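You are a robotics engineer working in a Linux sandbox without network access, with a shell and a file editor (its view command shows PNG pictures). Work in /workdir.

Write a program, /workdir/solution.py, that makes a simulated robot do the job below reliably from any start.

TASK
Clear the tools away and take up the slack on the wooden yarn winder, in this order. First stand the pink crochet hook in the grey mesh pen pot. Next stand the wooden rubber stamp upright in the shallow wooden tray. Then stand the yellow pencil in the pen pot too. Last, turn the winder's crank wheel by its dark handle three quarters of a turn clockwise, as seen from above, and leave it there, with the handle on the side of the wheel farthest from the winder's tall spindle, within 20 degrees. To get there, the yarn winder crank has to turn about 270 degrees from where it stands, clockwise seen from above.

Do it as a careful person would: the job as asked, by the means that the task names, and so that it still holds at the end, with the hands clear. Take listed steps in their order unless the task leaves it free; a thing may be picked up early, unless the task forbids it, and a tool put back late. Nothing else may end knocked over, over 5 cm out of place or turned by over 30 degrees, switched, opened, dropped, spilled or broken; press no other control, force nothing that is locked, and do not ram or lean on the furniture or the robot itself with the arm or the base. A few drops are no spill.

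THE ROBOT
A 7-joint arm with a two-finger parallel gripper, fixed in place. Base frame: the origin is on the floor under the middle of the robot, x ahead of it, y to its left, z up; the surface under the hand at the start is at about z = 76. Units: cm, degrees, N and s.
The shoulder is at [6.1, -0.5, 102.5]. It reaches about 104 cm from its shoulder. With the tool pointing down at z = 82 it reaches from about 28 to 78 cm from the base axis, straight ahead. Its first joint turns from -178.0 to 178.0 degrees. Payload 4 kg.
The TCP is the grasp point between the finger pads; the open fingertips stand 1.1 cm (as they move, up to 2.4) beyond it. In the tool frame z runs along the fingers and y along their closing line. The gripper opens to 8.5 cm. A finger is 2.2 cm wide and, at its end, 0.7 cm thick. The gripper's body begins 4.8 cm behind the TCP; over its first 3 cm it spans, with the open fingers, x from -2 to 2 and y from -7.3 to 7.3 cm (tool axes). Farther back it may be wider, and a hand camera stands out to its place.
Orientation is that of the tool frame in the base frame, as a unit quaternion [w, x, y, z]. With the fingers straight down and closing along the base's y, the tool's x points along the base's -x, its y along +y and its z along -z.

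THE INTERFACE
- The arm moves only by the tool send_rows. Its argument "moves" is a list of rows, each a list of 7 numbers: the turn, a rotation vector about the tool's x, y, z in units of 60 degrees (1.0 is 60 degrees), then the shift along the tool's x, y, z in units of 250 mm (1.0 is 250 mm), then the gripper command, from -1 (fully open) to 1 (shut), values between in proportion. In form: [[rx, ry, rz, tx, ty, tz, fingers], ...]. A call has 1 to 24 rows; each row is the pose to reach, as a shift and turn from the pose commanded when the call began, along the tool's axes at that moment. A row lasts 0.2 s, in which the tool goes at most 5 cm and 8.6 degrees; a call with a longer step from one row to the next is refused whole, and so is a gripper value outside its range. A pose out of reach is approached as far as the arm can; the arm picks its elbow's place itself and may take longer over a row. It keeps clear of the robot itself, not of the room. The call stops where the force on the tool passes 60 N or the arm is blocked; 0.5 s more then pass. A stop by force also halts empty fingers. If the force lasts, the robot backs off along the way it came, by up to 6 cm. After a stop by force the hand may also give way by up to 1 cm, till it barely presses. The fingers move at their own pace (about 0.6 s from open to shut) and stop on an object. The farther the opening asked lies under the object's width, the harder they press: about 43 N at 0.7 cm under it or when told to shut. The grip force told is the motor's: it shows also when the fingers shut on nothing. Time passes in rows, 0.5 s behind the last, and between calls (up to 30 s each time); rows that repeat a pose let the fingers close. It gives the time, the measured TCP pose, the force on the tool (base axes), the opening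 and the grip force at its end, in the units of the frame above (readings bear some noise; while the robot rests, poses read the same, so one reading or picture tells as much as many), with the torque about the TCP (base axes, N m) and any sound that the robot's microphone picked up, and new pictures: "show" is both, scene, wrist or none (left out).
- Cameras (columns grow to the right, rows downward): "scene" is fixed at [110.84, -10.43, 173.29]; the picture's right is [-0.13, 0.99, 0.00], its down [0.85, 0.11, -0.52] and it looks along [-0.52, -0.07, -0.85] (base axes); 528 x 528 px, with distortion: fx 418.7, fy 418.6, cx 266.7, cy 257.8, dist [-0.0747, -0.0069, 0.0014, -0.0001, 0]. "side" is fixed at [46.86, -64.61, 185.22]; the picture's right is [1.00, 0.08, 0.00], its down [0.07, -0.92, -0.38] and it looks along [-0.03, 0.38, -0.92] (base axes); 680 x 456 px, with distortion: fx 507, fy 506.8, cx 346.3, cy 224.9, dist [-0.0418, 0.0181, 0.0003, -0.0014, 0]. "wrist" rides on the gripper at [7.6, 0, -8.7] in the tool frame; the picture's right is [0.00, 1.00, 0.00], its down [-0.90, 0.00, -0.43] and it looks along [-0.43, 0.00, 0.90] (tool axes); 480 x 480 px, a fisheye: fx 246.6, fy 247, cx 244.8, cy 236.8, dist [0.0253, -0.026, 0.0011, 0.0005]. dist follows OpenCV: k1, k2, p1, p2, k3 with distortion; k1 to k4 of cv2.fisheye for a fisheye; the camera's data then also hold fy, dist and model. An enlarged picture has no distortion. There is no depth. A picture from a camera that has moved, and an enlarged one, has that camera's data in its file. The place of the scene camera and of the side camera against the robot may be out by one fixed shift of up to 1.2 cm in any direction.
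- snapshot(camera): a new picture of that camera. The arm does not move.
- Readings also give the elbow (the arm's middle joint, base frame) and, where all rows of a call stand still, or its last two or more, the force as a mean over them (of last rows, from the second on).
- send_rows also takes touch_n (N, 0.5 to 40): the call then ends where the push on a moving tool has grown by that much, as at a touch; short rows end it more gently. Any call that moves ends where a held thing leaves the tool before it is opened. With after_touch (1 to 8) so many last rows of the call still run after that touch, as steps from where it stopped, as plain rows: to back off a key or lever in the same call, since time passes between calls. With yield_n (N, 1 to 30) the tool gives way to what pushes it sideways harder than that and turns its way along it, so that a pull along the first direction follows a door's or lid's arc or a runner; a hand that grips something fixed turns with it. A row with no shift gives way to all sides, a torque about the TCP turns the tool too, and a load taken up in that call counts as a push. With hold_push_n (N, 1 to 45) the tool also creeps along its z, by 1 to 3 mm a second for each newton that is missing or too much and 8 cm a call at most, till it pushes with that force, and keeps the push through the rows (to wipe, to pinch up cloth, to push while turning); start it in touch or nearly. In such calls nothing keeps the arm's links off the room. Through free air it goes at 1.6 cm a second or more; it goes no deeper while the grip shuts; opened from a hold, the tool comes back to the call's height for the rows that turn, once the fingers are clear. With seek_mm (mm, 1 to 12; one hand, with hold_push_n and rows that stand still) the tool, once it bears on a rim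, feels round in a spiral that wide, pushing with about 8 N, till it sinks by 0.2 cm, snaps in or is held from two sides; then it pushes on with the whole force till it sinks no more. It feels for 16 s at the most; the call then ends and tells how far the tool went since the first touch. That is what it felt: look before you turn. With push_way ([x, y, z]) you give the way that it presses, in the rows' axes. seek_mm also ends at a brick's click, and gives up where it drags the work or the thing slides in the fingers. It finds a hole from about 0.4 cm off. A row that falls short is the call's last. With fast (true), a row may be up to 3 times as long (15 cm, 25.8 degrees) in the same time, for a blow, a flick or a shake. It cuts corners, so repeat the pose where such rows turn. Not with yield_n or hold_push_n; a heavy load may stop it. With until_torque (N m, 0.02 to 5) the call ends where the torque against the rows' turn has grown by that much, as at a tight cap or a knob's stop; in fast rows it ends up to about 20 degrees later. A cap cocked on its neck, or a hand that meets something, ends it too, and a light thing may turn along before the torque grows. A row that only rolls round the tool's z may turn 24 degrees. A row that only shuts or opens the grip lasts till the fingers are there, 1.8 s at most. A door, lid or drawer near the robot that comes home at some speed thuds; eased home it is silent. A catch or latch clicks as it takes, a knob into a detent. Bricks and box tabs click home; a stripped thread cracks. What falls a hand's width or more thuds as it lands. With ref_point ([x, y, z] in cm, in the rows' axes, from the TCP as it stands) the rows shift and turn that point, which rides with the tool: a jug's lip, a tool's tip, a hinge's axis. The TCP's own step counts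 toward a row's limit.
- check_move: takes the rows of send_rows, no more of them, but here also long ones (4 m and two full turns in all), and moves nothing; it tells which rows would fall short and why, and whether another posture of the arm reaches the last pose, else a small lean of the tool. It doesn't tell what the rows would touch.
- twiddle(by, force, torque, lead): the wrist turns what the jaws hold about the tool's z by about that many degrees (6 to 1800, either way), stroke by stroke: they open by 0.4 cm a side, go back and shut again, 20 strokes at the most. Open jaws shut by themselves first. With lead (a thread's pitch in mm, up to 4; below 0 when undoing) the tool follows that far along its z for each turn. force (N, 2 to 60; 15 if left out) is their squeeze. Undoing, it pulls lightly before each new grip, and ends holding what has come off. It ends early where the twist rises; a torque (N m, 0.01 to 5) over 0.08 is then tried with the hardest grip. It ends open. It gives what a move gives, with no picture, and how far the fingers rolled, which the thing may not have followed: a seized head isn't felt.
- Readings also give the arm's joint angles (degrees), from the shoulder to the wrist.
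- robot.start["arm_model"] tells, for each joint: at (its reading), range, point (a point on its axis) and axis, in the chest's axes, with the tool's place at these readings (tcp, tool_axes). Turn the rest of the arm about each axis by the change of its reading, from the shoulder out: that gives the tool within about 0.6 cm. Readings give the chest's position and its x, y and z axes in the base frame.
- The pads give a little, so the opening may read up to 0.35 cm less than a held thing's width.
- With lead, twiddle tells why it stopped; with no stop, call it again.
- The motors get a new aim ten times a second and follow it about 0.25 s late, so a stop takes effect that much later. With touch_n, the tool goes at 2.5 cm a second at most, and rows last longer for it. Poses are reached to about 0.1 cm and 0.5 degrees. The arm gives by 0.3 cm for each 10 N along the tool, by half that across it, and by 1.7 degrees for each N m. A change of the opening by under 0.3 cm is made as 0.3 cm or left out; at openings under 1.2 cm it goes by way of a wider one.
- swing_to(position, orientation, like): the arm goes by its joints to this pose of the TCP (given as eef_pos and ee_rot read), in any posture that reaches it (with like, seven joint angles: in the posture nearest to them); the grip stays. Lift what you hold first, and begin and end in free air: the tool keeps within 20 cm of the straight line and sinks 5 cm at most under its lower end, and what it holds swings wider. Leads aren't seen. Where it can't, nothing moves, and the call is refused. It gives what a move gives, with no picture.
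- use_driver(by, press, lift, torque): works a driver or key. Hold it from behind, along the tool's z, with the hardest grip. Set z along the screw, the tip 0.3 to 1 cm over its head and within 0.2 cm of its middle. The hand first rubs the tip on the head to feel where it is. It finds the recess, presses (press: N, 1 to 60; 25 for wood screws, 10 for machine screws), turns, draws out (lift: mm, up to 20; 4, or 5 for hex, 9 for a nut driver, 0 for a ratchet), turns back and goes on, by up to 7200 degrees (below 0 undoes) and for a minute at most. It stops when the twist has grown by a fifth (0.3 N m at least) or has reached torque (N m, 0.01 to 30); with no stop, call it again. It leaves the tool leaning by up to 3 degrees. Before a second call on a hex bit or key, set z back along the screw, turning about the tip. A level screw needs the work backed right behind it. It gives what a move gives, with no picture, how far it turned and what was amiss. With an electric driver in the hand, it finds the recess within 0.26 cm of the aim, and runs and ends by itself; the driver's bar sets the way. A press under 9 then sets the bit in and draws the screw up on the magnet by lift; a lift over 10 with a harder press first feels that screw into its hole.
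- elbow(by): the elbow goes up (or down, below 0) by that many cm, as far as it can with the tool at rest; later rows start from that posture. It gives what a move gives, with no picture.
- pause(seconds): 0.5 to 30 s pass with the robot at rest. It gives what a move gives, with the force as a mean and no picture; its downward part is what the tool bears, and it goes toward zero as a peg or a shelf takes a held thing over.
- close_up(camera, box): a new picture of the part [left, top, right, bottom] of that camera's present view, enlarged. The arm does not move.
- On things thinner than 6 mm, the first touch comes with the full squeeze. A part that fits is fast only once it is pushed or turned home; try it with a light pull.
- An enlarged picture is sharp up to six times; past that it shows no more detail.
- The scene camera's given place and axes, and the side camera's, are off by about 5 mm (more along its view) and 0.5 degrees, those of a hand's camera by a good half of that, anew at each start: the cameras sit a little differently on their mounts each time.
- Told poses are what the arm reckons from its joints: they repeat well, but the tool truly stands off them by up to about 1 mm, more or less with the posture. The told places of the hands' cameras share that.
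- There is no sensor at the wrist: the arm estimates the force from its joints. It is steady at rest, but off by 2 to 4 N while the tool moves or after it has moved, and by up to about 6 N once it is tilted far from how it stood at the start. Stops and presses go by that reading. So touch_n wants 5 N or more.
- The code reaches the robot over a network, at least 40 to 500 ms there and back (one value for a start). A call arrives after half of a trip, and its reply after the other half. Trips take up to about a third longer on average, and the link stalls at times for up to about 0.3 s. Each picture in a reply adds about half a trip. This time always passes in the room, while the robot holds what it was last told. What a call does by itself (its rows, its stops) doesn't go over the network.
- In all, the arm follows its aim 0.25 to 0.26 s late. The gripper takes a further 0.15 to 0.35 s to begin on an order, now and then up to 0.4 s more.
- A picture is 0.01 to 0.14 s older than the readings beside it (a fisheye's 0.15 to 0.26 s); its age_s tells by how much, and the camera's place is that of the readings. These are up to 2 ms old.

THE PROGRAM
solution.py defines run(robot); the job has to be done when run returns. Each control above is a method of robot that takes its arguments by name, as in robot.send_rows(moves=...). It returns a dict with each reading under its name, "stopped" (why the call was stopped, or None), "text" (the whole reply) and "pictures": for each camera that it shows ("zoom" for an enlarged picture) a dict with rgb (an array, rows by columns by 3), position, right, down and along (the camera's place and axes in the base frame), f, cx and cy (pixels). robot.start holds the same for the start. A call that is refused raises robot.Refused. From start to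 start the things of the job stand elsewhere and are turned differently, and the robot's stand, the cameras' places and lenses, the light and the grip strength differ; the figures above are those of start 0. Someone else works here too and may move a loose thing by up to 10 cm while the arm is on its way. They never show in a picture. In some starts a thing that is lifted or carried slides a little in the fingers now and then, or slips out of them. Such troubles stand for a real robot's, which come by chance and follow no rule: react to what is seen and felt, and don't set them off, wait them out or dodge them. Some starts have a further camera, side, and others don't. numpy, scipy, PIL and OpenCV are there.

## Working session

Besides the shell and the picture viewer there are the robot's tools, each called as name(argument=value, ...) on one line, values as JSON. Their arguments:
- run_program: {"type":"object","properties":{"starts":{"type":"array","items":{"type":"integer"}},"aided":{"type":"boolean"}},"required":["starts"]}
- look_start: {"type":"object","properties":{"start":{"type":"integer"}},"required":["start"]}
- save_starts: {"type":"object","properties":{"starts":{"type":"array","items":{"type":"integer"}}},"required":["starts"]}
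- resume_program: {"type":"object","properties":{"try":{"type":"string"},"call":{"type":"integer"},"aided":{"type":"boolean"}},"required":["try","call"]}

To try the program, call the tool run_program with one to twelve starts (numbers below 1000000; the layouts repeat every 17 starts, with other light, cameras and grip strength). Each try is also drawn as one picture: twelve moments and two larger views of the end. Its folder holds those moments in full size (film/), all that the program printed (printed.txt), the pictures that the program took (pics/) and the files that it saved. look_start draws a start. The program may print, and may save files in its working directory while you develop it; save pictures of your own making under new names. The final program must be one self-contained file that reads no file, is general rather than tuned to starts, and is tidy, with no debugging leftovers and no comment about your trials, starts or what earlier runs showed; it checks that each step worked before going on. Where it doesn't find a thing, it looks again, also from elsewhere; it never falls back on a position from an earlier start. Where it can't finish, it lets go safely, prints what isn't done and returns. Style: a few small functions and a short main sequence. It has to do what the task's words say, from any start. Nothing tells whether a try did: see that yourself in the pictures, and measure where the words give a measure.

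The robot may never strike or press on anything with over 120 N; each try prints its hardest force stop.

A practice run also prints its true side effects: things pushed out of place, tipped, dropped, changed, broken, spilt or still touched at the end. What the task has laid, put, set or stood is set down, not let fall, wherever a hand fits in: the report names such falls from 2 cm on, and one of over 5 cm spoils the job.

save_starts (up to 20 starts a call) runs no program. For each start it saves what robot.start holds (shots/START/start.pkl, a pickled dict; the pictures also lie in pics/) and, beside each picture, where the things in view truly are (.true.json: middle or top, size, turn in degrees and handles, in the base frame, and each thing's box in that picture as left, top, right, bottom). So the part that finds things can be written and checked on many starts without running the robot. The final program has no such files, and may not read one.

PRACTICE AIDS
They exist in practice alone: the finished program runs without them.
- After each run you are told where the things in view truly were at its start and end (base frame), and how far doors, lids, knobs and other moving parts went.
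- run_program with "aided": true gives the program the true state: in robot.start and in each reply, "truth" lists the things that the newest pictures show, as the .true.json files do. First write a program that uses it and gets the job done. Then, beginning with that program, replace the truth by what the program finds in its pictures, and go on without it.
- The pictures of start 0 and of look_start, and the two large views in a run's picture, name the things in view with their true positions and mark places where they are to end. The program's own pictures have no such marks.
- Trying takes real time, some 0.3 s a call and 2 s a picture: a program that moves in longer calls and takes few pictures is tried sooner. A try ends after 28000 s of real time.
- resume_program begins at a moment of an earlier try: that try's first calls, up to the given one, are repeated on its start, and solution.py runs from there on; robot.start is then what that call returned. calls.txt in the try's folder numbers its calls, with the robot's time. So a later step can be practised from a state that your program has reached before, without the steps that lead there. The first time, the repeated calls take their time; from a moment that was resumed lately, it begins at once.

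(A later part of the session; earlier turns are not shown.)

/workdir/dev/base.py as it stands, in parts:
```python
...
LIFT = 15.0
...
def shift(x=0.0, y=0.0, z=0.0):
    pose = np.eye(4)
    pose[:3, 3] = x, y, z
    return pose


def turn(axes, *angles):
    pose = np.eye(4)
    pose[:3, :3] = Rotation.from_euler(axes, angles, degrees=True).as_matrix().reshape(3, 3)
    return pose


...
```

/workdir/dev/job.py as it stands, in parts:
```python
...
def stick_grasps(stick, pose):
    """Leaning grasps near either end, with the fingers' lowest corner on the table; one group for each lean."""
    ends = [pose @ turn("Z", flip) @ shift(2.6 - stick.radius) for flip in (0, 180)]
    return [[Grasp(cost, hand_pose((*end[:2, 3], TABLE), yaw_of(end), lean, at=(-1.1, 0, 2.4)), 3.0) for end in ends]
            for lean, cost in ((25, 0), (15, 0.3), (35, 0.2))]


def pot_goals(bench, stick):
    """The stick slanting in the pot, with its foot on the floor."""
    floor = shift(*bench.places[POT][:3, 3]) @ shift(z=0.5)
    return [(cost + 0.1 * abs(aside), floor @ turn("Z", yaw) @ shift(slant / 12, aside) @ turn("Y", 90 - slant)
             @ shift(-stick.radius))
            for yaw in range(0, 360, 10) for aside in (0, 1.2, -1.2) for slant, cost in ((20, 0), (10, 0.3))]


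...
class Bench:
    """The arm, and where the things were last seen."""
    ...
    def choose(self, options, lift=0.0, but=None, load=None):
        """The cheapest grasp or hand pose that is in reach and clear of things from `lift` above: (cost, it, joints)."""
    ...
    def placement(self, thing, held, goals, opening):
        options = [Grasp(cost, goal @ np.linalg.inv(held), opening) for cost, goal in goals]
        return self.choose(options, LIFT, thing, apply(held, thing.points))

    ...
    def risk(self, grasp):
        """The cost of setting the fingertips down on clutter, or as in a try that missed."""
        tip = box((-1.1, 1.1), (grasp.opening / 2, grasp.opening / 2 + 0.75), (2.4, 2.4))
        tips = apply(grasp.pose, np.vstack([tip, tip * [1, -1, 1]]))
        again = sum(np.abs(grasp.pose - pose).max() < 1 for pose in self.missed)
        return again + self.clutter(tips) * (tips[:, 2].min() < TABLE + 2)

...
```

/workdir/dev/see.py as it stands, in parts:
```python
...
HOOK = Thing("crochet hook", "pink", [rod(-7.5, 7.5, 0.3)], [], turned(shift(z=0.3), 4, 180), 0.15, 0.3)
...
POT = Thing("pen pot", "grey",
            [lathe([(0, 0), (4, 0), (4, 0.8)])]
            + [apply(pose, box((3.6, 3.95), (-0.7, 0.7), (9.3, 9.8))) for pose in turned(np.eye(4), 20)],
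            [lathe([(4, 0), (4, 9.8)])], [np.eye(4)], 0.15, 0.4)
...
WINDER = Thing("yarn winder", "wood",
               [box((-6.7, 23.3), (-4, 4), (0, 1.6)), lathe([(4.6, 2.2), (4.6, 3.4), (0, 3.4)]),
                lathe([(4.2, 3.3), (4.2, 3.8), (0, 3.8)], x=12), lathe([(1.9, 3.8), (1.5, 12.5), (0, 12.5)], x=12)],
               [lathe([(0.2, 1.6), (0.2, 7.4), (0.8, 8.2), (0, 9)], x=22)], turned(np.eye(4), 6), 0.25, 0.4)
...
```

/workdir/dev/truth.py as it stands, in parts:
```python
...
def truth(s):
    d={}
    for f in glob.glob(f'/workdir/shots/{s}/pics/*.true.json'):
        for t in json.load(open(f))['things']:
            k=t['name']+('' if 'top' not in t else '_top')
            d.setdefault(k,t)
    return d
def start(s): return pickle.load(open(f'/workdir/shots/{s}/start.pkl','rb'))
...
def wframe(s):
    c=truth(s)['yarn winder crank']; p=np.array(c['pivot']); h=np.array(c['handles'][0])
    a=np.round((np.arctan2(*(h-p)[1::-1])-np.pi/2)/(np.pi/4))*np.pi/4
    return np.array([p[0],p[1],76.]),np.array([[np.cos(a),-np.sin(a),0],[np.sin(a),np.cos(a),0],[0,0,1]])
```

```bash
cd /workdir; cat dev/see.py
```

```text
# ---------------------------------------------------------------- the things

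def rod(first, last, radius):
    """Points on a round stick along x."""
    return apply(turn("Y", 90), lathe([(radius, first), (radius, last)]))


def turned(pose, step, period=360):
    """The pose at each `step` of a turn about the vertical."""
    return [turn("Z", yaw) @ pose for yaw in range(0, period, step)]


class Thing:
    """A thing's look: convex parts in its `colour`, convex `other` parts, and the ways it may rest on the table."""

    def __init__(self, name, colour, parts, other, rests, cell, least):
        self.name, self.colour, self.rests, self.cell, self.least = name, colour, rests, cell, least
        self.points = np.vstack(parts + other)
        self.parts, self.other = [[part[ConvexHull(part).vertices] for part in group] for group in (parts, other)]
        self.radius = np.linalg.norm(self.points, axis=1).max()


STAMP_BALL = lathe([(1.4 * np.sin(a), 2.35 - 1.45 * np.cos(a)) for a in np.linspace(0.4, np.pi, 7)])
HOOK = Thing("crochet hook", "pink", [rod(-7.5, 7.5, 0.3)], [], turned(shift(z=0.3), 4, 180), 0.15, 0.3)
PENCIL = Thing("pencil", "yellow", [rod(-6.8, 6.8, 0.4)], [rod(-8.6, 8.6, 0.4)],
               turned(shift(z=0.4), 4, 180), 0.15, 0.3)
STAMP = Thing("rubber stamp", "wood",
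              [box((-3, 3), (-1.4, 1.4), (-3.4, -1.7)), lathe([(0.7, -1.7), (0.7, 1.2)]), STAMP_BALL],
              [box((-2.9, 2.9), (-1.3, 1.3), (-3.8, -3.4))],
              turned(shift(z=3.8), 15, 180) + turned(shift(z=1.4) @ turn("X", 90), 15), 0.15, 0.4)
POT = Thing("pen pot", "grey",
            [lathe([(0, 0), (4, 0), (4, 0.8)])]
            + [apply(pose, box((3.6, 3.95), (-0.7, 0.7), (9.3, 9.8))) for pose in turned(np.eye(4), 20)],
            [lathe([(4, 0), (4, 9.8)])], [np.eye(4)], 0.15, 0.4)
TRAY = Thing("tray", "wood", [box((-13, 13), (-8.5, 8.5), (0, 3))], [], turned(np.eye(4), 6, 180), 0.3, 0.4)
WINDER = Thing("yarn winder", "wood",
               [box((-6.7, 23.3), (-4, 4), (0, 1.6)), lathe([(4.6, 2.2), (4.6, 3.4), (0, 3.4)]),
                lathe([(4.2, 3.3), (4.2, 3.8), (0, 3.8)], x=12), lathe([(1.9, 3.8), (1.5, 12.5), (0, 12.5)], x=12)],
               [lathe([(0.2, 1.6), (0.2, 7.4), (0.8, 8.2), (0, 9)], x=22)], turned(np.eye(4), 6), 0.25, 0.4)
HANDLE = Thing("crank handle", "dark", [lathe([(0.6, 3.4), (0.97, 8.2), (0.6, 9), (0, 9.2)])], [],
               [np.eye(4)], 0.08, 0.4)


# ---------------------------------------------------------------- seeing

def project(picture, points):
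    axes = np.array([picture["right"], picture["down"], picture["along"]])
    x, y, z = np.moveaxis((points - picture["position"]) @ axes.T, -1, 0)
    across = np.hypot(x, y) + 1e-9
    angle = np.minimum(np.arctan2(across, z), 1.3)
    k = picture["dist"]
    if picture["model"] == "fisheye":
        radius = angle * np.polyval([k[3], k[2], k[1], k[0], 1], angle ** 2)
    else:
        radius = np.tan(angle) * np.polyval([k[4], k[1], k[0], 1], np.minimum(np.tan(angle) ** 2, 1))
    return np.float32([picture["cx"] + picture["f"] * radius * x / across,
                       picture["cy"] + picture["fy"] * radius * y / across])


def tones(picture, xs, ys):
    """Lightness, warmth (red over blue) and rosiness (lack of green) on a grid on the table, as logarithms."""
    x, y = np.meshgrid(xs, ys)
    rgb = cv2.remap(picture["rgb"], *project(picture, np.dstack([x, y, 0 * x + TABLE])), cv2.INTER_LINEAR)
    red, green, blue = np.moveaxis(np.log(rgb.astype(np.float32) + 4), -1, 0)
    return np.dstack([(red + green + blue) / 3, red - blue, (red + blue) / 2 - green])


def ramp(values, none, full):
    return np.clip((values - none) / (full - none), 0, 1)


def colours(picture, xs, ys):
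    """How much each spot of a grid on the table shows each colour, judged against the table's own brown."""
    around = np.arange(-50, 50, 1.0)
    sample = tones(picture, xs.mean() + around, ys.mean() + around).reshape(-1, 3)
    brown = sample[(sample[:, 0] > 4) & (np.abs(sample[:, 1] - 0.4) < 0.3) & (np.abs(sample[:, 2]) < 0.08)]
    if len(brown) < 100:
        brown = sample
    table = np.median(brown[brown[:, 1] >= np.percentile(brown[:, 1], 40)], axis=0)
    light, warm, rosy = np.moveaxis(tones(picture, xs, ys) - table, -1, 0)
    lit = ramp(light, -0.9, -0.6)
    return {"pink": ramp(rosy, 0.04, 0.22) * ramp(warm, 0.45, 0.25) * lit,
            "yellow": ramp(rosy, -0.07, -0.2) * ramp(warm, -0.3, -0.15) * lit,
            "wood": ramp(warm + 0.35 * light - rosy, 0.06, 0.2) * ramp(np.abs(rosy), 0.2, 0.14) * lit,
            "grey": ramp(warm, -0.12, -0.3) * ramp(np.abs(rosy - 0.02), 0.1, 0.06) * ramp(light, 0.75, 0.55) * lit,
            "dark": ramp(light - 3 * rosy, -0.05, -0.45) * ramp(warm, -0.25, -0.1),
            "clutter": ramp(np.abs(warm) + 2 * np.abs(rosy) + 0.25 * np.abs(light), 0.14, 0.26),
            "hidden": ramp(light, -0.5, -0.7) * ramp(warm, -0.1, -0.2)}


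class View:
    """A picture laid flat on the table around a spot, for matching one thing's outline against its colour."""

    def __init__(self, picture, thing, centre, reach, cell, covers=()):
        self.thing, self.eye, self.cell = thing, np.asarray(picture["position"]), cell
        steps = np.arange(-reach, reach, cell)
        self.corner = np.asarray(centre[:2]) - reach
        found = colours(picture, centre[0] + steps, centre[1] + steps)
        self.colour, self.seen = found[thing.colour], 1 - found["hidden"]
        for cover, pose in covers:
            outline = self.draw([self.flatten(pose, part) for part in cover.parts], self.seen.shape)
            self.seen = self.seen * (1 - cv2.dilate(outline, disc(0.3 / cell)))
        self.colour, self.seen = np.float32(self.colour * self.seen), np.float32(self.seen)

    def flatten(self, pose, points):
        """The cells of the view in which the points appear."""
        points = apply(pose, points)
        spread = (self.eye[2] - TABLE) / np.maximum(self.eye[2] - points[:, 2:], 3)
        return (self.eye[:2] + (points[:, :2] - self.eye[:2]) * spread - self.corner) / self.cell

    @staticmethod
    def draw(outlines, shape):
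        mask = np.zeros(shape, np.uint8)
        for outline in outlines:
            cv2.fillConvexPoly(mask, cv2.convexHull(np.int32(outline * 16)), 255, cv2.LINE_AA, 4)
        return np.float32(mask) / 255

    def match(self, pose, slack=0):
        """The best score within `slack` cells of the pose, and the pose moved there."""
        outlines = [self.flatten(pose, part) for part in self.thing.parts + self.thing.other]
        border = 5
        low = np.floor(np.vstack(outlines).min(axis=0)).astype(int) - border
        size = np.ceil(np.vstack(outlines).max(axis=0)).astype(int) + border - low
        if size.max() > 2 * len(self.seen):
            return 0.0, pose
        count = len(self.thing.parts)
        inside = self.draw([outline - low for outline in outlines[:count]], size[::-1])
        whole = np.maximum(inside, self.draw([outline - low for outline in outlines[count:]], size[::-1]))
        ring = cv2.dilate(whole, disc(border - 1)) - whole
        colour, seen = [cv2.warpAffine(image, np.c_[np.eye(2), slack - low], tuple((size + 2 * slack).tolist()),
                                       flags=cv2.INTER_NEAREST) for image in (self.colour, self.seen)]
        (on, on_seen), (off, off_seen) = [[cv2.matchTemplate(image, mask / mask.sum(), cv2.TM_CCORR)
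                                           for image in (colour, seen)] for mask in (inside, ring)]
        score = on / (0.2 + 0.8 * on_seen) - (off + 0.4 * (1 - off_seen) ** 2) / (0.2 + 0.8 * off_seen)
        row, column = np.unravel_index(score.argmax(), score.shape)
        return float(score.max()), shift((column - slack) * self.cell, (row - slack) * self.cell) @ pose

    def refine(self, pose):
        def moved(change):
            return shift(*pose[:3, 3]) @ shift(*change[:2]) @ turn("Z", 5 * change[2]) @ shift(*-pose[:3, 3]) @ pose

        pose = self.match(pose, 6)[1]
        best = minimize(lambda change: -self.match(moved(change))[0], np.zeros(3), method="Nelder-Mead",
                        options={"initial_simplex": np.vstack([np.zeros(3), 0.4 * np.eye(3)]), "xatol": 0.02})
        return -best.fun, moved(best.x)


def disc(radius):
    return cv2.getStructuringElement(cv2.MORPH_ELLIPSE, (2 * round(radius) + 1,) * 2)


def search(picture, thing, centre, reach, covers=()):
    """Where the thing may be within `reach` of `centre`, as (score, pose), best first."""
    height = picture["position"][2] - TABLE
    view = View(picture, thing, centre, reach + 2 * thing.radius, thing.cell * (2 if height > 60 else 1), covers)
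    tiles = int(np.ceil(reach / max(height / 10, thing.radius / 2)))
    offsets = (np.arange(tiles) * 2 + 1 - tiles) * reach / tiles
    window = int(2 * (reach / tiles + thing.radius) / view.cell)
    amount = cv2.boxFilter(np.float32(view.colour > 0.5), -1, (window, window), normalize=False) * view.cell ** 2
    found = []
    for x, y in itertools.product(centre[0] + offsets, centre[1] + offsets):
        column, row = np.int32(([x, y] - view.corner) / view.cell)
        if amount[row, column] > thing.radius / 5:
            found += [view.match(shift(x, y, TABLE) @ rest, int(reach / tiles / view.cell) + 2) for rest in thing.rests]
    found.sort(key=lambda match: -match[0])
    return sorted((view.refine(pose) for _, pose in found[:6]), key=lambda match: -match[0])
```

```bash
cd /workdir; cat dev/job.py
```

```text
# ---------------------------------------------------------------- grasps and goals

Grasp = collections.namedtuple("Grasp", "cost pose opening")


def yaw_of(pose):
    return azimuth(pose[:3, 0])


def stick_grasps(stick, pose):
    """Leaning grasps near either end, with the fingers' lowest corner on the table; one group for each lean."""
    ends = [pose @ turn("Z", flip) @ shift(2.6 - stick.radius) for flip in (0, 180)]
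    return [[Grasp(cost, hand_pose((*end[:2, 3], TABLE), yaw_of(end), lean, at=(-1.1, 0, 2.4)), 3.0) for end in ends]
            for lean, cost in ((25, 0), (15, 0.3), (35, 0.2))]


def pot_goals(bench, stick):
    """The stick slanting in the pot, with its foot on the floor."""
    floor = shift(*bench.places[POT][:3, 3]) @ shift(z=0.5)
    return [(cost + 0.1 * abs(aside), floor @ turn("Z", yaw) @ shift(slant / 12, aside) @ turn("Y", 90 - slant)
             @ shift(-stick.radius))
            for yaw in range(0, 360, 10) for aside in (0, 1.2, -1.2) for slant, cost in ((20, 0), (10, 0.3))]


def stamp_grasps(_, pose):
    """Grasps of the standing stamp by its ball, or of the lying one by its ball or neck; grouped by lean."""
    ball, neck = apply(pose, [(0, 0, 2.35), (0, 0, -0.3)])
    if pose[2, 2] > 0.5:
        return [[Grasp(lean / 200, hand_pose(ball, heading, lean, at=(0, 0, 0.9)), 5.0) for heading in range(0, 360, 10)]
                for lean in (0, 15, 30, 45)]
    groups = []
    for flip, (spot, opening, leans) in itertools.product((0, 180), ((ball, 4.2, (30, 45)), (neck, 3.6, (0, 15)))):
        for lean in {*leans, *np.negative(leans)}:
            group = []
            for roll in (0, 12, -12, 24, -24):
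                hand = shift(*spot) @ turn("ZX", azimuth(pose[:3, 2]) + flip, roll) @ hand_pose((0, 0, 0), 0, lean)
                tips = apply(hand, box((-1.1, 1.1), (-opening / 2 - 0.75, opening / 2 + 0.75), (2.4, 2.4), 9))
                back = max((TABLE + 0.15 - tips[:, 2].min()) / -hand[2, 2], 1.0)
                group.append(Grasp(abs(roll) / 60 + 5 * max(back - 1.9, 0), hand @ shift(z=-back), opening))
            groups.append(group)
    return groups


def tray_goals(bench, _):
    """The stamp upright in the tray; failing that, lying on open table, the way it can best be taken again."""
    floor = bench.places[TRAY] @ shift(z=0.3)
    goals = [(np.hypot(x / 7, y / 2.5) / 4, floor @ shift(x, y, 3.8) @ turn("Z", yaw))
             for x in (0, -3.5, 3.5, -7, 7) for y in (0, -2.5, 2.5) for yaw in range(0, 360, 15)]
    stamp = bench.places[STAMP]
    if stamp[2, 2] < 0.5:
        others = bench.obstacles(STAMP)
        for other, part in itertools.product((PENCIL, POT, TRAY), np.arange(0.1, 0.8, 0.1)):
            spot = stamp[:3, 3] + part * (bench.places[other] - stamp)[:3, 3]
            crowded = bench.clutter(spot + box((-5, 5), (-5, 5), (0, 0))) + max(12 - others.query(spot)[0], 0) / 4
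            goals += [(2 + 3 * crowded, shift(*spot[:2], TABLE + 1.4) @ turn("ZX", azimuth(spot) - 90 + yaw, side)
                       ) for yaw, side in ((0, 90), (180, -90))]
    return goals


# ---------------------------------------------------------------- working at the table

class Bench:
    """The arm, and where the things were last seen."""

    def __init__(self, robot):
        self.robot, self.arm = robot, Arm(robot)
        self.places, self.load, self.origin, self.picture, self.missed = {}, None, None, None, []
        self.cameras = [camera for camera in ("side", "scene") if camera in robot.start["pictures"]]

    def obstacles(self, *but):
        points = [apply(pose, thing.points) for thing, pose in self.places.items() if thing not in but]
        return cKDTree(np.vstack(points + [np.zeros((1, 3))]))

    def clearance(self, obstacles, points, poses):
        spots = np.vstack([apply(pose, points) for pose in poses])
        return min(obstacles.query(spots, distance_upper_bound=4)[0].min(), 4)

    def clutter(self, points):
        """How much other than bare table the last picture shows under the points, from 0 to 1."""
        xs, ys = [np.arange(low, high + 0.3, 0.3) for low, high in zip(points.min(axis=0)[:2], points.max(axis=0))]
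        column, row = np.int32((points[:, :2] - [xs[0], ys[0]]) / 0.3).T
        return colours(self.picture, xs, ys)["clutter"][row, column].mean()

    def choose(self, options, lift=0.0, but=None, load=None):
        """The cheapest grasp or hand pose that is in reach and clear of things from `lift` above: (cost, it, joints)."""
        paths = np.array([[shift(z=lift * part) @ option.pose for part in (1, 0.7, 0.4, 0.15, 0)] for option in options])
        joints, strain = self.arm.ease(paths)
        costs = strain + [option.cost for option in options]
        obstacles, best = self.obstacles(but), (np.inf, None, None)
        for index in np.argsort(costs):
            if costs[index] >= min(best[0], 20):
                break
            hand = hand_points(options[index].opening)
            gap = self.clearance(obstacles, hand, paths[index])
            if load is not None:
                gap = min(gap, self.clearance(obstacles, load, paths[index, :-1]) + 0.8)
            cost = costs[index] + np.exp((0.9 - gap) / 0.4) + 10 * (apply(paths[index, -1], hand)[:, 2].min() < TABLE - 0.1)
            if cost < best[0]:
                best = cost, options[index], joints[index]
        return best

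    def travel(self, goal, joints):
        """Swings to the pose, in an arc high enough for the hand and its load to clear the things."""
        start = np.array(self.arm.now["joint angles"])
        points = hand_points(self.arm.opening)
        if self.load:
            points = np.vstack([points, apply(self.load[1], self.load[0].points)])
        obstacles, best = self.obstacles(), (-1, None)
        for rise in (0, 6, 12, 20):
            count = int(np.abs(joints - start).max() / 75) + (1 if rise == 0 else 3)
            stops = np.linspace(start, joints, count + 1)
            stops[1:-1, 1] -= rise
            way = [self.arm.pose_at(q) for a, b in zip(stops, stops[1:]) for q in np.linspace(a, b, 9)]
            low = min(apply(pose, points)[:, 2].min() for pose in way) - TABLE - 4
            best = max(best, (min(self.clearance(obstacles, points, way), low, 2.5), stops), key=lambda arc: arc[0])
        for stop in best[1][1:-1]:
            self.check(self.arm.swing(self.arm.pose_at(stop), stop))
        self.check(self.arm.swing(goal, joints))

    @staticmethod
    def check(stopped):
        if stopped:
            raise Trouble(stopped)

    def look_at(self, spot, side=0):
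        """Brings the wrist camera over the spot and takes a picture."""
        options = [Grasp(abs(lean - 10) / 100 + abs(yaw) / 200, hand_pose((*spot[:2], TABLE), azimuth(spot) + side + yaw, lean, at=(1.5, 0, away)), self.arm.opening)
                   for yaw in (0, 30, -30) for lean in (0, 10, 20, 30, 40) for away in ((34,) if self.load else (27,))]
        cost, option, joints = self.choose(options)
        if cost > 8:
            return False
        self.travel(option.pose, joints)
        self.snap()
        return True

    def snap(self):
        self.picture = self.robot.snapshot(camera="wrist")["pictures"]["wrist"]

    def find(self, picture, thing, centre, reach):
        """The poses at which the picture shows the thing, best first."""
        covers = [(cover, self.places[cover]) for cover in (WINDER, TRAY) if cover in self.places and thing is STAMP]
        found = [(score, pose) for score, pose in search(picture, thing, centre, reach, covers) if score > thing.least]
        if thing is WINDER and found:
            view = View(picture, thing, found[0][1][:2, 3], 45, thing.cell)
            found = [found[0], view.refine(found[0][1] @ shift(16.6) @ turn("Z", 180))]
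            found.sort(key=lambda match: -match[0] - find_handle(picture, match[1])[0])
        return [pose for _, pose in found]

    def spot(self, thing, centre, reach=12):
        """Notes where the last wrist picture shows the thing; tells whether it does."""
        found = self.find(self.picture, thing, centre, reach)
        if found:
            self.places[thing] = found[0]
        return bool(found)

    def hints(self, thing):
        """Spots to look for the thing: where it was last, where the fixed cameras show it, then all over the table."""
        if thing in self.places:
            yield apply(self.places[thing], thing.points).mean(axis=0), 0
        for camera in self.cameras:
            picture = self.robot.snapshot(camera=camera)["pictures"][camera]
            for pose in self.find(picture, thing, (20, 0), 90)[:1]:
                yield apply(pose, thing.points).mean(axis=0), 0
        known = [pose[:3, 3] for pose in self.places.values()] or [self.arm.pose[:3, 3]]
        middle = np.mean(known, axis=0)
        for radius, yaw in itertools.product((70, 48), (0, -20, 20, -40, 40)):
            yield apply(turn("Z", azimuth(middle) + yaw), (radius, 0, TABLE)), yaw

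    def locate(self, thing):
        """Finds the thing and ends with a close look at it from above."""
        for spot, side in self.hints(thing):
            if self.look_at(spot, side) and self.spot(thing, spot, 18):
                middle = apply(self.places[thing], thing.points).mean(axis=0)
                if np.hypot(*(middle - spot)[:2]) < 6 or self.look_at(middle) and self.spot(thing, middle):
                    return
        raise Trouble(f"the {thing.name} was not found")

    def survey(self):
        for camera in reversed(self.cameras):
            for thing in (WINDER, TRAY, POT, HOOK, PENCIL, STAMP):
                if thing not in self.places:
                    self.places.update({thing: pose for pose in self.find(self.robot.start["pictures"][camera], thing, (20, 0), 90)[:1]})

    def stays(self, thing):
        """Looks at the thing again from where the hand is; tells whether it still is where it was."""
        before = self.places[thing]
        self.snap()
        if not self.spot(thing, before[:2, 3]):
            return False
        now = cKDTree(apply(self.places[thing], thing.points))
        return now.query(apply(before, thing.points))[0].max() < 1.0

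    def placement(self, thing, held, goals, opening):
        options = [Grasp(cost, goal @ np.linalg.inv(held), opening) for cost, goal in goals]
        return self.choose(options, LIFT, thing, apply(held, thing.points))

    def plan(self, thing, grasps, goals):
        """The grasp that is best both for taking the thing and for setting it down, and the joint angles for it."""
        pose, plans = self.places[thing], []
        for group in grasps(thing, pose):
            group = [grasp._replace(cost=grasp.cost + self.risk(grasp)) for grasp in group]
            cost, grasp, joints = self.choose(group, LIFT, thing)
            if cost < 10:
                cost += self.placement(thing, np.linalg.inv(grasp.pose) @ pose, goals, grasp.opening)[0]
                plans.append((cost, grasp, joints))
        cost, grasp, joints = min(plans + [(12, None, None)], key=lambda plan: plan[0])
        if grasp is None:
            raise Trouble(f"there is no safe way to take the {thing.name}")
        return grasp, joints

    def risk(self, grasp):
        """The cost of setting the fingertips down on clutter, or as in a try that missed."""
        tip = box((-1.1, 1.1), (grasp.opening / 2, grasp.opening / 2 + 0.75), (2.4, 2.4))
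        tips = apply(grasp.pose, np.vstack([tip, tip * [1, -1, 1]]))
        again = sum(np.abs(grasp.pose - pose).max() < 1 for pose in self.missed)
        return again + self.clutter(tips) * (tips[:, 2].min() < TABLE + 2)

    def pick(self, thing, grasps, goals):
        for _ in range(3):
            self.locate(thing)
            grasp, joints = self.plan(thing, grasps, goals(self, thing))
            self.arm.grip(grasp.opening)
            self.travel(shift(z=LIFT) @ grasp.pose, joints)
            seen = self.places[thing]
            if self.stays(thing):
                break
        else:
            raise Trouble(f"the {thing.name} is not where it was seen")
        held = np.linalg.inv(grasp.pose) @ seen
        self.check(self.arm.line(shift(z=5) @ grasp.pose))
        on_table = thing is not STAMP
        touched = self.arm.line(shift(z=-0.4 * on_table) @ grasp.pose, pace=0.5, touch_n=6)
        if self.arm.pose[2, 3] > grasp.pose[2, 3] + 0.5:
            self.missed.append(grasp.pose)
            raise Trouble(f"the fingers met something beside the {thing.name}")
        if touched:
            self.arm.line(shift(z=0.1) @ self.arm.pose)
        if self.arm.grip(0) < 0.2:
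            self.missed.append(grasp.pose)
            raise Trouble(f"the fingers closed beside the {thing.name}")
        self.load, self.origin = (thing, held, grasp.opening), self.places.pop(thing)
        self.carry_on(self.arm.line(shift(z=2) @ self.arm.pose, pace=0.7))
        self.carry_on(self.arm.line(shift(z=LIFT) @ grasp.pose))

    def carry_on(self, stopped):
        if self.arm.now["grip_width"] < 0.2:
            raise Trouble(f"the {self.load[0].name} slipped out")
        self.check(stopped)

    def put(self, target, goals):
        thing, held, opening = self.load
        for _ in range(3):
            self.places[thing] = self.origin
            cost, option, joints = self.placement(thing, held, goals(self, thing), opening)
            del self.places[thing]
            if cost > 12:
                raise Trouble(f"there is no safe way to set the {thing.name} down")
            self.travel(shift(z=LIFT) @ option.pose, joints)
            self.carry_on(None)
            if option.cost >= 2 or self.stays(target):
                return self.set_down(option.pose)
            self.locate(target)
        raise Trouble(f"the {target.name} is not where it was seen")

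    def set_down(self, pose):
        thing, held, opening = self.load
        self.carry_on(self.arm.line(shift(z=3) @ pose, pace=1.5))
        self.arm.line(shift(z=-0.6) @ pose, pace=0.4, touch_n=5)
        self.places[thing], self.load = self.arm.pose @ held, None
        self.arm.grip(opening)
        self.check(self.arm.line(shift(z=3) @ self.arm.pose @ shift(z=-3), pace=1))
        self.check(self.arm.line(shift(z=LIFT) @ pose))

    def let_go(self):
        """Puts back what the hand holds, opens it and lifts it clear."""
        if self.load and self.arm.now["grip_width"] < 0.2:
            self.places[self.load[0]], self.load = shift(*self.arm.pose[:2, 3], TABLE), None
        if self.load:
            pose = self.origin @ np.linalg.inv(self.load[1])
            self.rise()
            self.travel(shift(z=LIFT) @ pose, self.choose([Grasp(0, pose, 0)], LIFT)[2])
            self.set_down(pose)
        if self.arm.opening < 3:
            self.arm.grip(4)
        self.rise()

    def rise(self):
        pose = self.arm.pose
        if pose[2, 3] < TABLE + LIFT:
            self.arm.line(shift(z=TABLE + LIFT + 2 - pose[2, 3]) @ pose, pace=2)


def find_handle(picture, winder):
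    """How clearly the picture shows the crank's handle, and at what angle from the spindle's side, anticlockwise."""
    view = View(picture, HANDLE, winder[:2, 3], 25, 0.12)
    scores = [view.match(winder @ turn("Z", angle) @ shift(CRANK), 2)[0] for angle in range(0, 360, 6)]
    score, pose = view.refine(winder @ turn("Z", 6 * np.argmax(scores)) @ shift(CRANK))
    spot = (np.linalg.inv(winder) @ pose)[:2, 3]
    return score * (abs(np.hypot(*spot) - CRANK) < 1), azimuth(spot)


# ---------------------------------------------------------------- the steps

def in_pot(bench, stick):
    """Whether a look into the pot shows the stick standing in it."""
    bench.locate(POT)
    pot = shift(*bench.places[POT][:3, 3])
    view = View(bench.picture, stick, pot[:2, 3], 25, stick.cell)
    leaning = [pot @ turn("Z", yaw) @ shift(foot, 0, 0.6) @ turn("Y", azimuth((foot + 3.3, 9.2))) @ shift(-stick.radius)
               for yaw in range(0, 360, 6) for foot in (3.2, 2, 0.5)]
    score, pose = max((view.match(pose, 8) for pose in leaning), key=lambda match: match[0])
    if score > stick.least:
        bench.places[stick] = pose
    return score > stick.least


def stand_in_pot(bench, stick):
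    bench.locate(POT)
    bench.pick(stick, stick_grasps, pot_goals)
    bench.put(POT, pot_goals)
    return in_pot(bench, stick)


def stand_stamp(bench):
    bench.locate(TRAY)
    bench.locate(WINDER)
    bench.pick(STAMP, stamp_grasps, tray_goals)
    bench.put(TRAY, tray_goals)
    bench.look_at(bench.places[STAMP][:3, 3])
    return bench.places[STAMP][2, 2] > 0.5


def crank_stroke(bench, start, sweep):
    """Takes the handle lightly and leads it `sweep` degrees clockwise round the wheel's axis."""
    arm, winder = bench.arm, bench.places[WINDER]
    arc = [apply(winder @ turn("Z", angle), (CRANK, 0, 7.6)) for angle in np.linspace(start, start - sweep, int(abs(sweep) / 6) + 2)]
    choices = []
    for heading, lean in itertools.product(range(-60, 61, 20), (0, 10, 20, 30, 40)):
        way = [hand_pose(spot, azimuth(winder[:2, 3]) + heading, lean, at=(0, 0, 1)) for spot in arc]
        path = [shift(z=LIFT) @ way[0], *way, shift(z=LIFT) @ way[-1]]
        (joints,), (strain,) = arm.ease(np.array([path]))
        gap = bench.clearance(bench.obstacles(), hand_points(4.5), path)
        choices.append((strain + lean / 100 + np.exp((0.9 - gap) / 0.4), joints, path))
    cost, joints, path = min(choices, key=lambda choice: choice[0])
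    if cost > 8:
        raise Trouble("the crank is out of reach")
    arm.grip(4.5)
    bench.travel(path[0], joints)
    bench.check(arm.line(shift(z=4) @ path[1]))
    bench.check(arm.line(path[1], pace=0.5, touch_n=8))
    arm.grip(1.6)
    push = np.dot(arm.now["ft_force"], arm.pose[:3, 1])
    bench.check(arm.follow([pose @ shift(y=np.clip(push / 50, -0.5, 0.5)) for pose in path[1:-1]]))
    arm.grip(4.5)
    bench.check(arm.line(path[-1], pace=2))


def turn_crank(bench):
    left = 270
    for _ in range(8):
        bench.locate(WINDER)
        score, angle = find_handle(bench.picture, bench.places[WINDER])
        if score < HANDLE.least:
            raise Trouble("the crank's handle was not found")
        left += wrap(angle - 180 - left)
        if abs(left) < 7:
            return True
        sweep = left / np.ceil(abs(left) / 105)
        crank_stroke(bench, angle, sweep)
        left -= sweep
    return False


def attempt(bench, step):
    for _ in range(5):
        try:
            if step(bench):
                return True
        except (Trouble, bench.robot.Refused) as trouble:
            print(trouble)
            bench.let_go()
    return False


def run(robot):
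    bench = Bench(robot)
    bench.survey()
    steps = [("stand the crochet hook in the pen pot", lambda bench: stand_in_pot(bench, HOOK)),
             ("stand the stamp in the tray", stand_stamp),
             ("stand the pencil in the pen pot", lambda bench: stand_in_pot(bench, PENCIL)),
             ("turn the crank", turn_crank)]
    while steps and attempt(bench, steps[0][1]):
        steps.pop(0)
    print("Not done: " + "; ".join(name for name, _ in steps) if steps else "Done.")
```

```bash
cd /workdir; cat dev/debug.py dev/build.sh dev/lib.py dev/truth.py dev/cam.py dev/mont.py dev/t_see.py; cat runs/006_start9/log.txt | head -60
```

```text
# ---- development logging
_run = run
def run(robot):
    import time, json
    log = open('log.txt', 'w')
    state = {'last': {}, 'n': 0, 'bench': None}
    def say(*a):
        print(*a, file=log, flush=True)
    np.set_printoptions(precision=2, suppress=True, linewidth=200)
    class Spy:
        start, Refused = robot.start, robot.Refused
        def __getattr__(self, name):
            def call(**k):
                state['n'] += 1
                try:
                    r = getattr(robot, name)(**k)
                except robot.Refused as e:
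                    say(state['n'], name, 'REFUSED', e); raise
                if name in ('send_rows', 'swing_to'):
                    say(state['n'], name[:5], r['t'], r['eef_pos'], 'F', r['ft_force'], 'w', r['grip_width'], r['gripper_force'], 'q', [round(x) for x in r['joint angles']], (r['stopped'] or '')[:160], r.get('sound', '') or '')
                    extra = [l for l in r['text'].split('\n') if l.split(':')[0] not in ('t','eef_pos','ee_rot','ft_force','mean force','torque','grip_width','gripper_force','joint angles','elbow','chest position','chest axes') and not l.startswith(('joints allow','stopped'))]
                    if extra: say('      TEXT', extra)
                else:
                    say(state['n'], name, k.get('camera'))
                for t in r.get('truth') or []:
                    key = t['name'] + ('_top' if 'top' in t else '')
                    c = np.array(t.get('centre', t.get('top')))
                    old = state['last'].get(key); b = state['bench']
                    state['last'][key] = t
                    if b and b.load and b.load[0].name == key:
                        P = shift(*r['eef_pos']) if 'eef_pos' in r else None
                        if P is None: P = b.arm.pose
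                        else: P[:3, :3] = Rotation.from_quat(r['ee_rot'], scalar_first=True).as_matrix()
                        say('      inhand', key, P[:3, :3].T @ (c - P[:3, 3]) - b.load[1][:3, 3], t['tilt'], t['foot_top_z'])
                    elif old and key in ('crochet hook', 'pencil', 'rubber stamp', 'pot_top', 'wooden tray_top') and np.abs(np.array(old.get('centre', old.get('top'))) - c).max() > .25:
                        say('      MOVED', key, old.get('centre', old.get('top')), '->', c, t.get('yaw'), t.get('tilt'))
                    elif old and key == 'yarn winder crank' and old['now'] != t['now']:
                        say('      crank', t['now'])
                if r.get('pictures') and r.get('truth'):
                    json.dump(list(state['last'].values()), open(f"truth_{state['n']:03d}.json", 'w'))
                return r
            return call
    for t in robot.start.get('truth') or []:
        state['last'][t['name'] + ('_top' if 'top' in t else '')] = t
    def spy(owner, name, show):
        old = getattr(owner, name) if owner else globals()[name]
        def new(*a, **k):
            t0 = time.process_time(); r = old(*a, **k); s = show(r, *a, **k)
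            if s: say('    ', name, s, f'({time.process_time()-t0:.1f}s)')
            return r
        setattr(owner, name, new) if owner else globals().__setitem__(name, new)
    def show_search(r, picture, thing, *a, **k):
        key = {'pen pot': 'pot_top', 'tray': 'wooden tray_top', 'yarn winder': 'yarn winder crank'}.get(thing.name, thing.name)
        t = state['last'].get(key)
        if not r: return thing.name + ' none'
        err = '' if not t else r[0][1][:2, 3] - np.array(t.get('pivot', t.get('centre', t.get('top'))))[:2]
        return f"{thing.name} {r[0][0]:.2f} {r[0][1][:3,3]} yaw {azimuth(r[0][1][:3,0]):.0f} up {r[0][1][2,2]:.1f} err {err}"
    def hp(P): return f"{P[:3,3]} head {azimuth(P[:3,1])+90:.0f} lean {np.degrees(np.arcsin(P[2,0])):.0f} roll {np.degrees(np.arcsin(P[2,1])):.0f}"
    if not globals().get('_spied'):
        globals()['_spied'] = True
        spy(None, 'search', show_search)
        spy(None, 'find_handle', lambda r, *a: f'{r[0]:.2f} {r[1]:.1f}')
        spy(None, 'in_pot', lambda r, *a: str(r))
        spy(Bench, '__init__', lambda r, b, *a: state.update(bench=b))
        spy(Bench, 'plan', lambda r, *a: f'{hp(r[0].pose)} cost {r[0].cost:.2f} q {r[1].round()}')
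        spy(Bench, 'set_down', lambda r, b, P: hp(P))
    _run(Spy())
#!/bin/bash
cd /workdir; cat dev/base.py dev/see.py dev/job.py > dev/final.py
if [ "$1" = final ]; then cp dev/final.py solution.py; else cat dev/final.py dev/debug.py > solution.py; fi
python3 -c "import solution"
exec(open('/workdir/dev/base.py').read()+open('/workdir/dev/see.py').read()+open('/workdir/dev/job.py').read())
import json,pickle,glob
def truth(s):
    d={}
    for f in glob.glob(f'/workdir/shots/{s}/pics/*.true.json'):
        for t in json.load(open(f))['things']:
            k=t['name']+('' if 'top' not in t else '_top')
            d.setdefault(k,t)
    return d
def start(s): return pickle.load(open(f'/workdir/shots/{s}/start.pkl','rb'))
import numpy as np
def wframe(s):
    c=truth(s)['yarn winder crank']; p=np.array(c['pivot']); h=np.array(c['handles'][0])
    a=np.round((np.arctan2(*(h-p)[1::-1])-np.pi/2)/(np.pi/4))*np.pi/4
    return np.array([p[0],p[1],76.]),np.array([[np.cos(a),-np.sin(a),0],[np.sin(a),np.cos(a),0],[0,0,1]])
import numpy as np, cv2, json
def load(path):
    path=path.replace('.png','')
    p=json.load(open(path+'.json'))
    p={k:(np.array(v) if isinstance(v,list) else v) for k,v in p.items()}
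    p['rgb']=cv2.imread(path+'.png')[...,::-1].copy()
    return p
def project(p,pts):
    v=(np.asarray(pts,float)-p['position'])@np.array([p['right'],p['down'],p['along']]).T
    x,y,z=v[...,0],v[...,1],v[...,2]
    if p.get('model')=='fisheye':
        r=np.hypot(x,y)+1e-9; t=np.arctan2(r,z); k=p['dist']
        s=t*(1+k[0]*t**2+k[1]*t**4+k[2]*t**6+k[3]*t**8)/r
        x,y=x*s,y*s
    else:
        x,y=x/z,y/z
        if 'dist' in p:
            k1,k2,p1,p2,k3=p['dist']; r2=x*x+y*y; s=1+k1*r2+k2*r2**2+k3*r2**3
            x,y=x*s+2*p1*x*y+p2*(r2+2*x*x),y*s+p1*(r2+2*y*y)+2*p2*x*y
    return np.stack([p['cx']+p['f']*x,p['cy']+p.get('fy',p['f'])*y],-1)
def plane(p,o,a,b,ra,rb,res,grid=None):
    A,B=np.meshgrid(np.arange(*ra,res),np.arange(*rb,res))
    uv=project(p,np.array(o)+A[...,None]*np.array(a)+B[...,None]*np.array(b)).astype(np.float32)
    im=cv2.remap(p['rgb'][...,::-1].copy(),uv[...,0],uv[...,1],cv2.INTER_CUBIC)
    if grid:
        ov=im.copy()
        for g in np.arange(np.ceil(ra[0]/grid)*grid,ra[1],grid):
            x=int(round((g-ra[0])/res)); cv2.line(ov,(x,0),(x,9999),(0,255,255),1); cv2.putText(im,'%g'%g,(x+1,10),0,.35,(0,0,255))
        for g in np.arange(np.ceil(rb[0]/grid)*grid,rb[1],grid):
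            y=int(round((g-rb[0])/res)); cv2.line(ov,(0,y),(9999,y),(0,255,255),1); cv2.putText(im,'%g'%g,(0,y-1),0,.35,(0,0,255))
        im=cv2.addWeighted(im,.7,ov,.3,0)
    return im
def ray(p,uv):
    K=np.array([[p['f'],0,p['cx']],[0,p.get('fy',p['f']),p['cy']],[0,0,1]]); u=np.array([[uv]],float)
    n=cv2.fisheye.undistortPoints(u,K,p['dist']) if p.get('model')=='fisheye' else cv2.undistortPoints(u,K,p.get('dist'))
    d=n[0,0,0]*p['right']+n[0,0,1]*p['down']+p['along']; return d/np.linalg.norm(d)
import sys,cv2,numpy as np
def mont(out,files,cols=3,size=500):
    ims=[]
    for f in files:
        im=cv2.imread(f) if isinstance(f,str) else f
        k=size/max(im.shape[:2]); im=cv2.resize(im,None,fx=k,fy=k,interpolation=cv2.INTER_AREA if k<1 else cv2.INTER_CUBIC)
        c=np.zeros((size,size,3),np.uint8); c[:im.shape[0],:im.shape[1]]=im[:size,:size]; ims.append(c)
    while len(ims)%cols: ims.append(ims[0]*0)
    cv2.imwrite(out,np.vstack([np.hstack(ims[i:i+cols]) for i in range(0,len(ims),cols)]))
if __name__=='__main__': mont(sys.argv[1],sys.argv[4:],int(sys.argv[2]),int(sys.argv[3]))
import sys,os,time; sys.path.insert(0,'dev')
from lib import *; from truth import *
from multiprocessing import Pool
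cv2.setNumThreads(1)
def one(s):
    T=truth(s); o,R=wframe(s); pics=start(s)['pictures']; out=[]
    true={HOOK:T['crochet hook']['centre'],PENCIL:T['pencil']['centre'],POT:T['pot_top']['top'],TRAY:T['wooden tray_top']['top'],WINDER:o,STAMP:T['rubber stamp']['centre']}
    for c in sys.argv[1].split(','):
        line=f'{s:5d} {c:5s}'; covers=[]; t0=time.time()
        for th,p in true.items():
            f=search(pics[c],th,(20,0),90,covers if th is STAMP else ())
            if not f: line+='  none'; continue
            e=[np.hypot(*(m[1][:2,3]-p[:2])) for m in f]
            other=max([m[0] for m in f if np.hypot(*(m[1][:2,3]-f[0][1][:2,3]))>5]+[0])
            line+=f' |{th.name[-6:]} {f[0][0]:.2f} {other:.2f} {e[0]:4.1f}'+('!' if e[0]>3 else ' ')
            if th in(TRAY,WINDER): covers.append((th,f[0][1]))
        out.append(line+f' {time.time()-t0:.0f}s')
    return '\n'.join(out)
with Pool(2) as P:
    for l in P.imap(one,eval(sys.argv[2])): print(l,flush=True)
     search yarn winder 0.68 [81.03 -5.27 76.  ] yaw 90 up 1.0 err [-1.47  0.23] (6.5s)
     find_handle 0.85 86.6 (0.2s)
     find_handle 0.00 137.1 (0.2s)
     search tray 0.81 [48.94 64.66 76.  ] yaw 29 up 1.0 err [-1.56  0.16] (4.0s)
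     search pen pot 0.72 [59.03 35.43 76.  ] yaw 2 up 1.0 err [-1.57  0.03] (1.2s)
     search crochet hook 0.79 [38.45  9.28 76.3 ] yaw 16 up 1.0 err [-1.35  0.18] (1.0s)
     search pencil 0.84 [40.6  -5.25 76.4 ] yaw 134 up 1.0 err [-1.8   0.75] (1.1s)
     search rubber stamp 0.70 [59.5  20.86 79.8 ] yaw -20 up 1.0 err [-1.5   0.36] (0.9s)
1 swing 19.1 [39.91, 38.95, 101.68] F [-0.9, -0.9, 0.9] w 8.53 0.0 q [48, 26, -1, 78, 1, 71, 56]  
2 swing 22.9 [53.7, 32.25, 102.33] F [-2.2, -1.6, -1.2] w 8.53 0.1 q [34, 30, 0, 71, 0, 69, -3]  
3 snapshot wrist
     search pen pot 0.91 [60.33 35.43 76.  ] yaw 2 up 1.0 err [-0.27  0.03] (1.4s)
4 swing 27.1 [36.99, 8.87, 102.98] F [-1.3, 1.2, 0.3] w 8.53 0.1 q [18, 4, 3, 106, 0, 70, -2]  
5 snapshot wrist
     search crochet hook 0.80 [39.66  9.32 76.3 ] yaw 16 up 1.0 err [-0.14  0.22] (3.5s)
6 swing 40.5 [55.02, 32.39, 102.26] F [-1.4, -1.5, 0.4] w 8.53 0.1 q [33, 32, -1, 67, 1, 71, -4]  
7 snapshot wrist
     search pen pot 0.91 [60.42 35.5  76.  ] yaw 1 up 1.0 err [-0.18  0.1 ] (1.6s)
8 swing 44.9 [38.16, 8.92, 103.01] F [-1.7, 1.0, 0.5] w 8.53 0.1 q [19, 5, 4, 105, 0, 70, -1]  
9 snapshot wrist
     search crochet hook 0.81 [39.67  9.31 76.3 ] yaw 16 up 1.0 err [-0.13  0.21] (3.1s)
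10 swing 57.6 [55.1, 32.46, 102.33] F [-0.1, -0.7, 2.1] w 8.53 0.0 q [33, 32, -1, 67, 1, 70, -4]  
11 snapshot wrist
     search pen pot 0.92 [60.38 35.37 76.  ] yaw 1 up 1.0 err [-0.22 -0.03] (1.5s)
12 swing 61.9 [38.14, 8.91, 102.99] F [0.8, -2.0, -0.9] w 8.53 0.0 q [16, 5, 1, 104, 0, 71, -2]  
13 snapshot wrist
     search crochet hook 0.82 [39.67  9.34 76.3 ] yaw 16 up 1.0 err [-0.13  0.24] (3.3s)
14 swing 74.7 [55.05, 32.3, 102.34] F [-1.3, -1.4, 1.9] w 8.53 0.1 q [33, 32, -1, 67, 2, 70, -4]  
15 snapshot wrist
     search pen pot 0.90 [60.31 35.44 76.  ] yaw 1 up 1.0 err [-0.29  0.04] (1.3s)
16 swing 78.9 [38.21, 8.95, 102.98] F [-0.4, 0.0, 2.3] w 8.53 0.1 q [19, 5, 4, 104, 0, 70, -2]  
17 snapshot wrist
     search crochet hook 0.81 [39.64  9.3  76.3 ] yaw 16 up 1.0 err [-0.16  0.2 ] (3.3s)
18 swing 91.8 [54.98, 32.35, 102.25] F [-1.1, -1.6, 1.6] w 8.53 0.1 q [33, 32, -1, 68, 1, 70, -4]  
19 snapshot wrist
     search pen pot 0.90 [60.37 35.45 76.  ] yaw 3 up 1.0 err [-0.23  0.05] (1.6s)
20 swing 96.2 [38.11, 8.93, 103.04] F [0.2, 0.9, 0.3] w 8.53 0.1 q [16, 5, 1, 104, 0, 71, -2]  
21 snapshot wrist
     search crochet hook 0.82 [39.68  9.32 76.3 ] yaw 16 up 1.0 err [-0.12  0.22] (3.6s)
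```

```bash
cd /workdir; cat > dev/t_plan.py <<'EOF'
import sys,os,time; sys.path.insert(0,'dev')
from lib import *; from truth import *
np.set_printoptions(precision=2,suppress=True,linewidth=200)
class R: pass
def bench_for(s):
    r=R(); r.start=start(s); b=Bench(r); T=truth(s); o,W=wframe(s)
    P=np.eye(4); P[:3,:3]=W; P[:3,3]=o
    b.places[WINDER]=P
    b.places[POT]=shift(*T['pot_top']['top'][:2],76)
    b.picture=r.start['pictures']['scene']
    return b,T
if __name__=='__main__':
    b,T=bench_for(9)
    for k,v in T.items(): print(k,v)
    b.places[HOOK]=shift(39.67,9.3,76.3)@turn('Z',16)
    goals=pot_goals(b,HOOK)
    for g in stick_grasps(HOOK,b.places[HOOK]):
        for gr in g:
            c,_,j=b.choose([gr],LIFT,HOOK)
            held=np.linalg.inv(gr.pose)@b.places[HOOK]
            print(c,j,b.risk(gr),held[:3,3],held[:3,0], b.placement(HOOK,held,goals,3)[::2])
EOF
python3 dev/t_plan.py
```

```text
crochet hook {'name': 'crochet hook', 'centre': [39.8, 9.1, 76.3], 'size': [15.2, 1.0, 0.6], 'yaw': -164.0, 'tilt': 0, 'foot_top_z': [76.0, 76.6], 'box': [60, 231, 100, 299]}
pot_top {'name': 'pot', 'top': [60.6, 35.4, 76.4], 'size': [5.5, 5.5], 'yaw': -154.0}
rubber stamp {'name': 'rubber stamp', 'centre': [61.0, 20.5, 79.8], 'size': [6.0, 2.8, 7.6], 'yaw': 163.0, 'tilt': 0, 'foot_top_z': [76.0, 83.6], 'box': [139, 338, 165, 377]}
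wooden tray_top {'name': 'wooden tray', 'top': [50.5, 64.5, 76.3], 'size': [24.4, 15.4], 'yaw': -153.0}
pencil {'name': 'pencil', 'centre': [42.4, -6.0, 76.4], 'size': [17.2, 0.8, 0.8], 'yaw': 134.0, 'tilt': 0, 'foot_top_z': [76.0, 76.8], 'box': [25, 247, 47, 296]}
yarn winder crank {'name': 'yarn winder crank', 'centre': [82.1, -5.5, 79.4], 'handles': [[78.9, -5.5, 83.0]], 'moves': 'turns', 'axis': [0.0, 0.0, -1.0], 'pivot': [82.5, -5.5, 78.8], 'now': 0.0, 'shut_open': [0.0, 360.0], 'box': [91, 380, 110, 399]}
pen pot {'name': 'pen pot', 'centre': [60.6, 35.4, 80.9], 'size': [8.0, 8.0, 9.8], 'yaw': -154.0, 'tilt': 0, 'foot_top_z': [76.0, 85.8], 'box': [193, 337, 239, 388]}
wooden tray {'name': 'wooden tray', 'centre': [50.5, 64.5, 77.5], 'size': [26.0, 17.0, 3.0], 'yaw': -153.0, 'tilt': 0, 'foot_top_z': [76.0, 79.0], 'box': [299, 242, 416, 373]}
inf None 0.055753563 [ 3.47 -0.    4.2 ] [ 0.91 -0.    0.42] (np.float64(0.4481621565983609), array([49.4 , 32.29, -0.17, 80.54, 50.03, 52.83, 94.01]))
0.5691181662059841 [ -8.32  42.81 -43.76  81.09  20.88  91.42 158.66] 0.020568646 [ 3.47 -0.    4.2 ] [-0.91  0.   -0.42] (np.float64(17.161090685737733), array([ 81.77,  66.32,  31.94, 111.39, -68.31, -65.95,  -5.47]))
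15.005294469596633 [ 98.    22.04 103.38 133.28 -39.78  44.    46.99] 0.073744446 [3.72 0.   3.38] [ 0.97 -0.    0.26] (np.float64(0.5835236089878133), array([58.89, 40.05, -0.15, 84.71, 74.47, 67.53, 60.79]))
0.7546428658380094 [-14.93  36.65 -49.98  91.55  23.4   79.69 156.02] 0.011002526 [ 3.72 -0.    3.38] [-0.97  0.   -0.26] (np.float64(17.48104926357399), array([-15.17,  71.07, -31.3 ,  82.83, 106.04, -70.93, -32.97]))
inf None 0.02412547 [3.09 0.   4.97] [ 0.82 -0.    0.57] (np.float64(0.2568424669719692), array([ 43.31,  30.53,  -0.17,  76.07,  30.74,  50.74, 121.6 ]))
0.9156731701991191 [ -3.13  49.69 -39.11  70.54  19.1  103.04 160.6 ] 0.0 [ 3.09 -0.    4.97] [-0.82  0.   -0.57] (np.float64(17.23767293621697), array([-13.58,  77.82, -29.37,  79.34, 101.75, -80.56, -28.09]))
```

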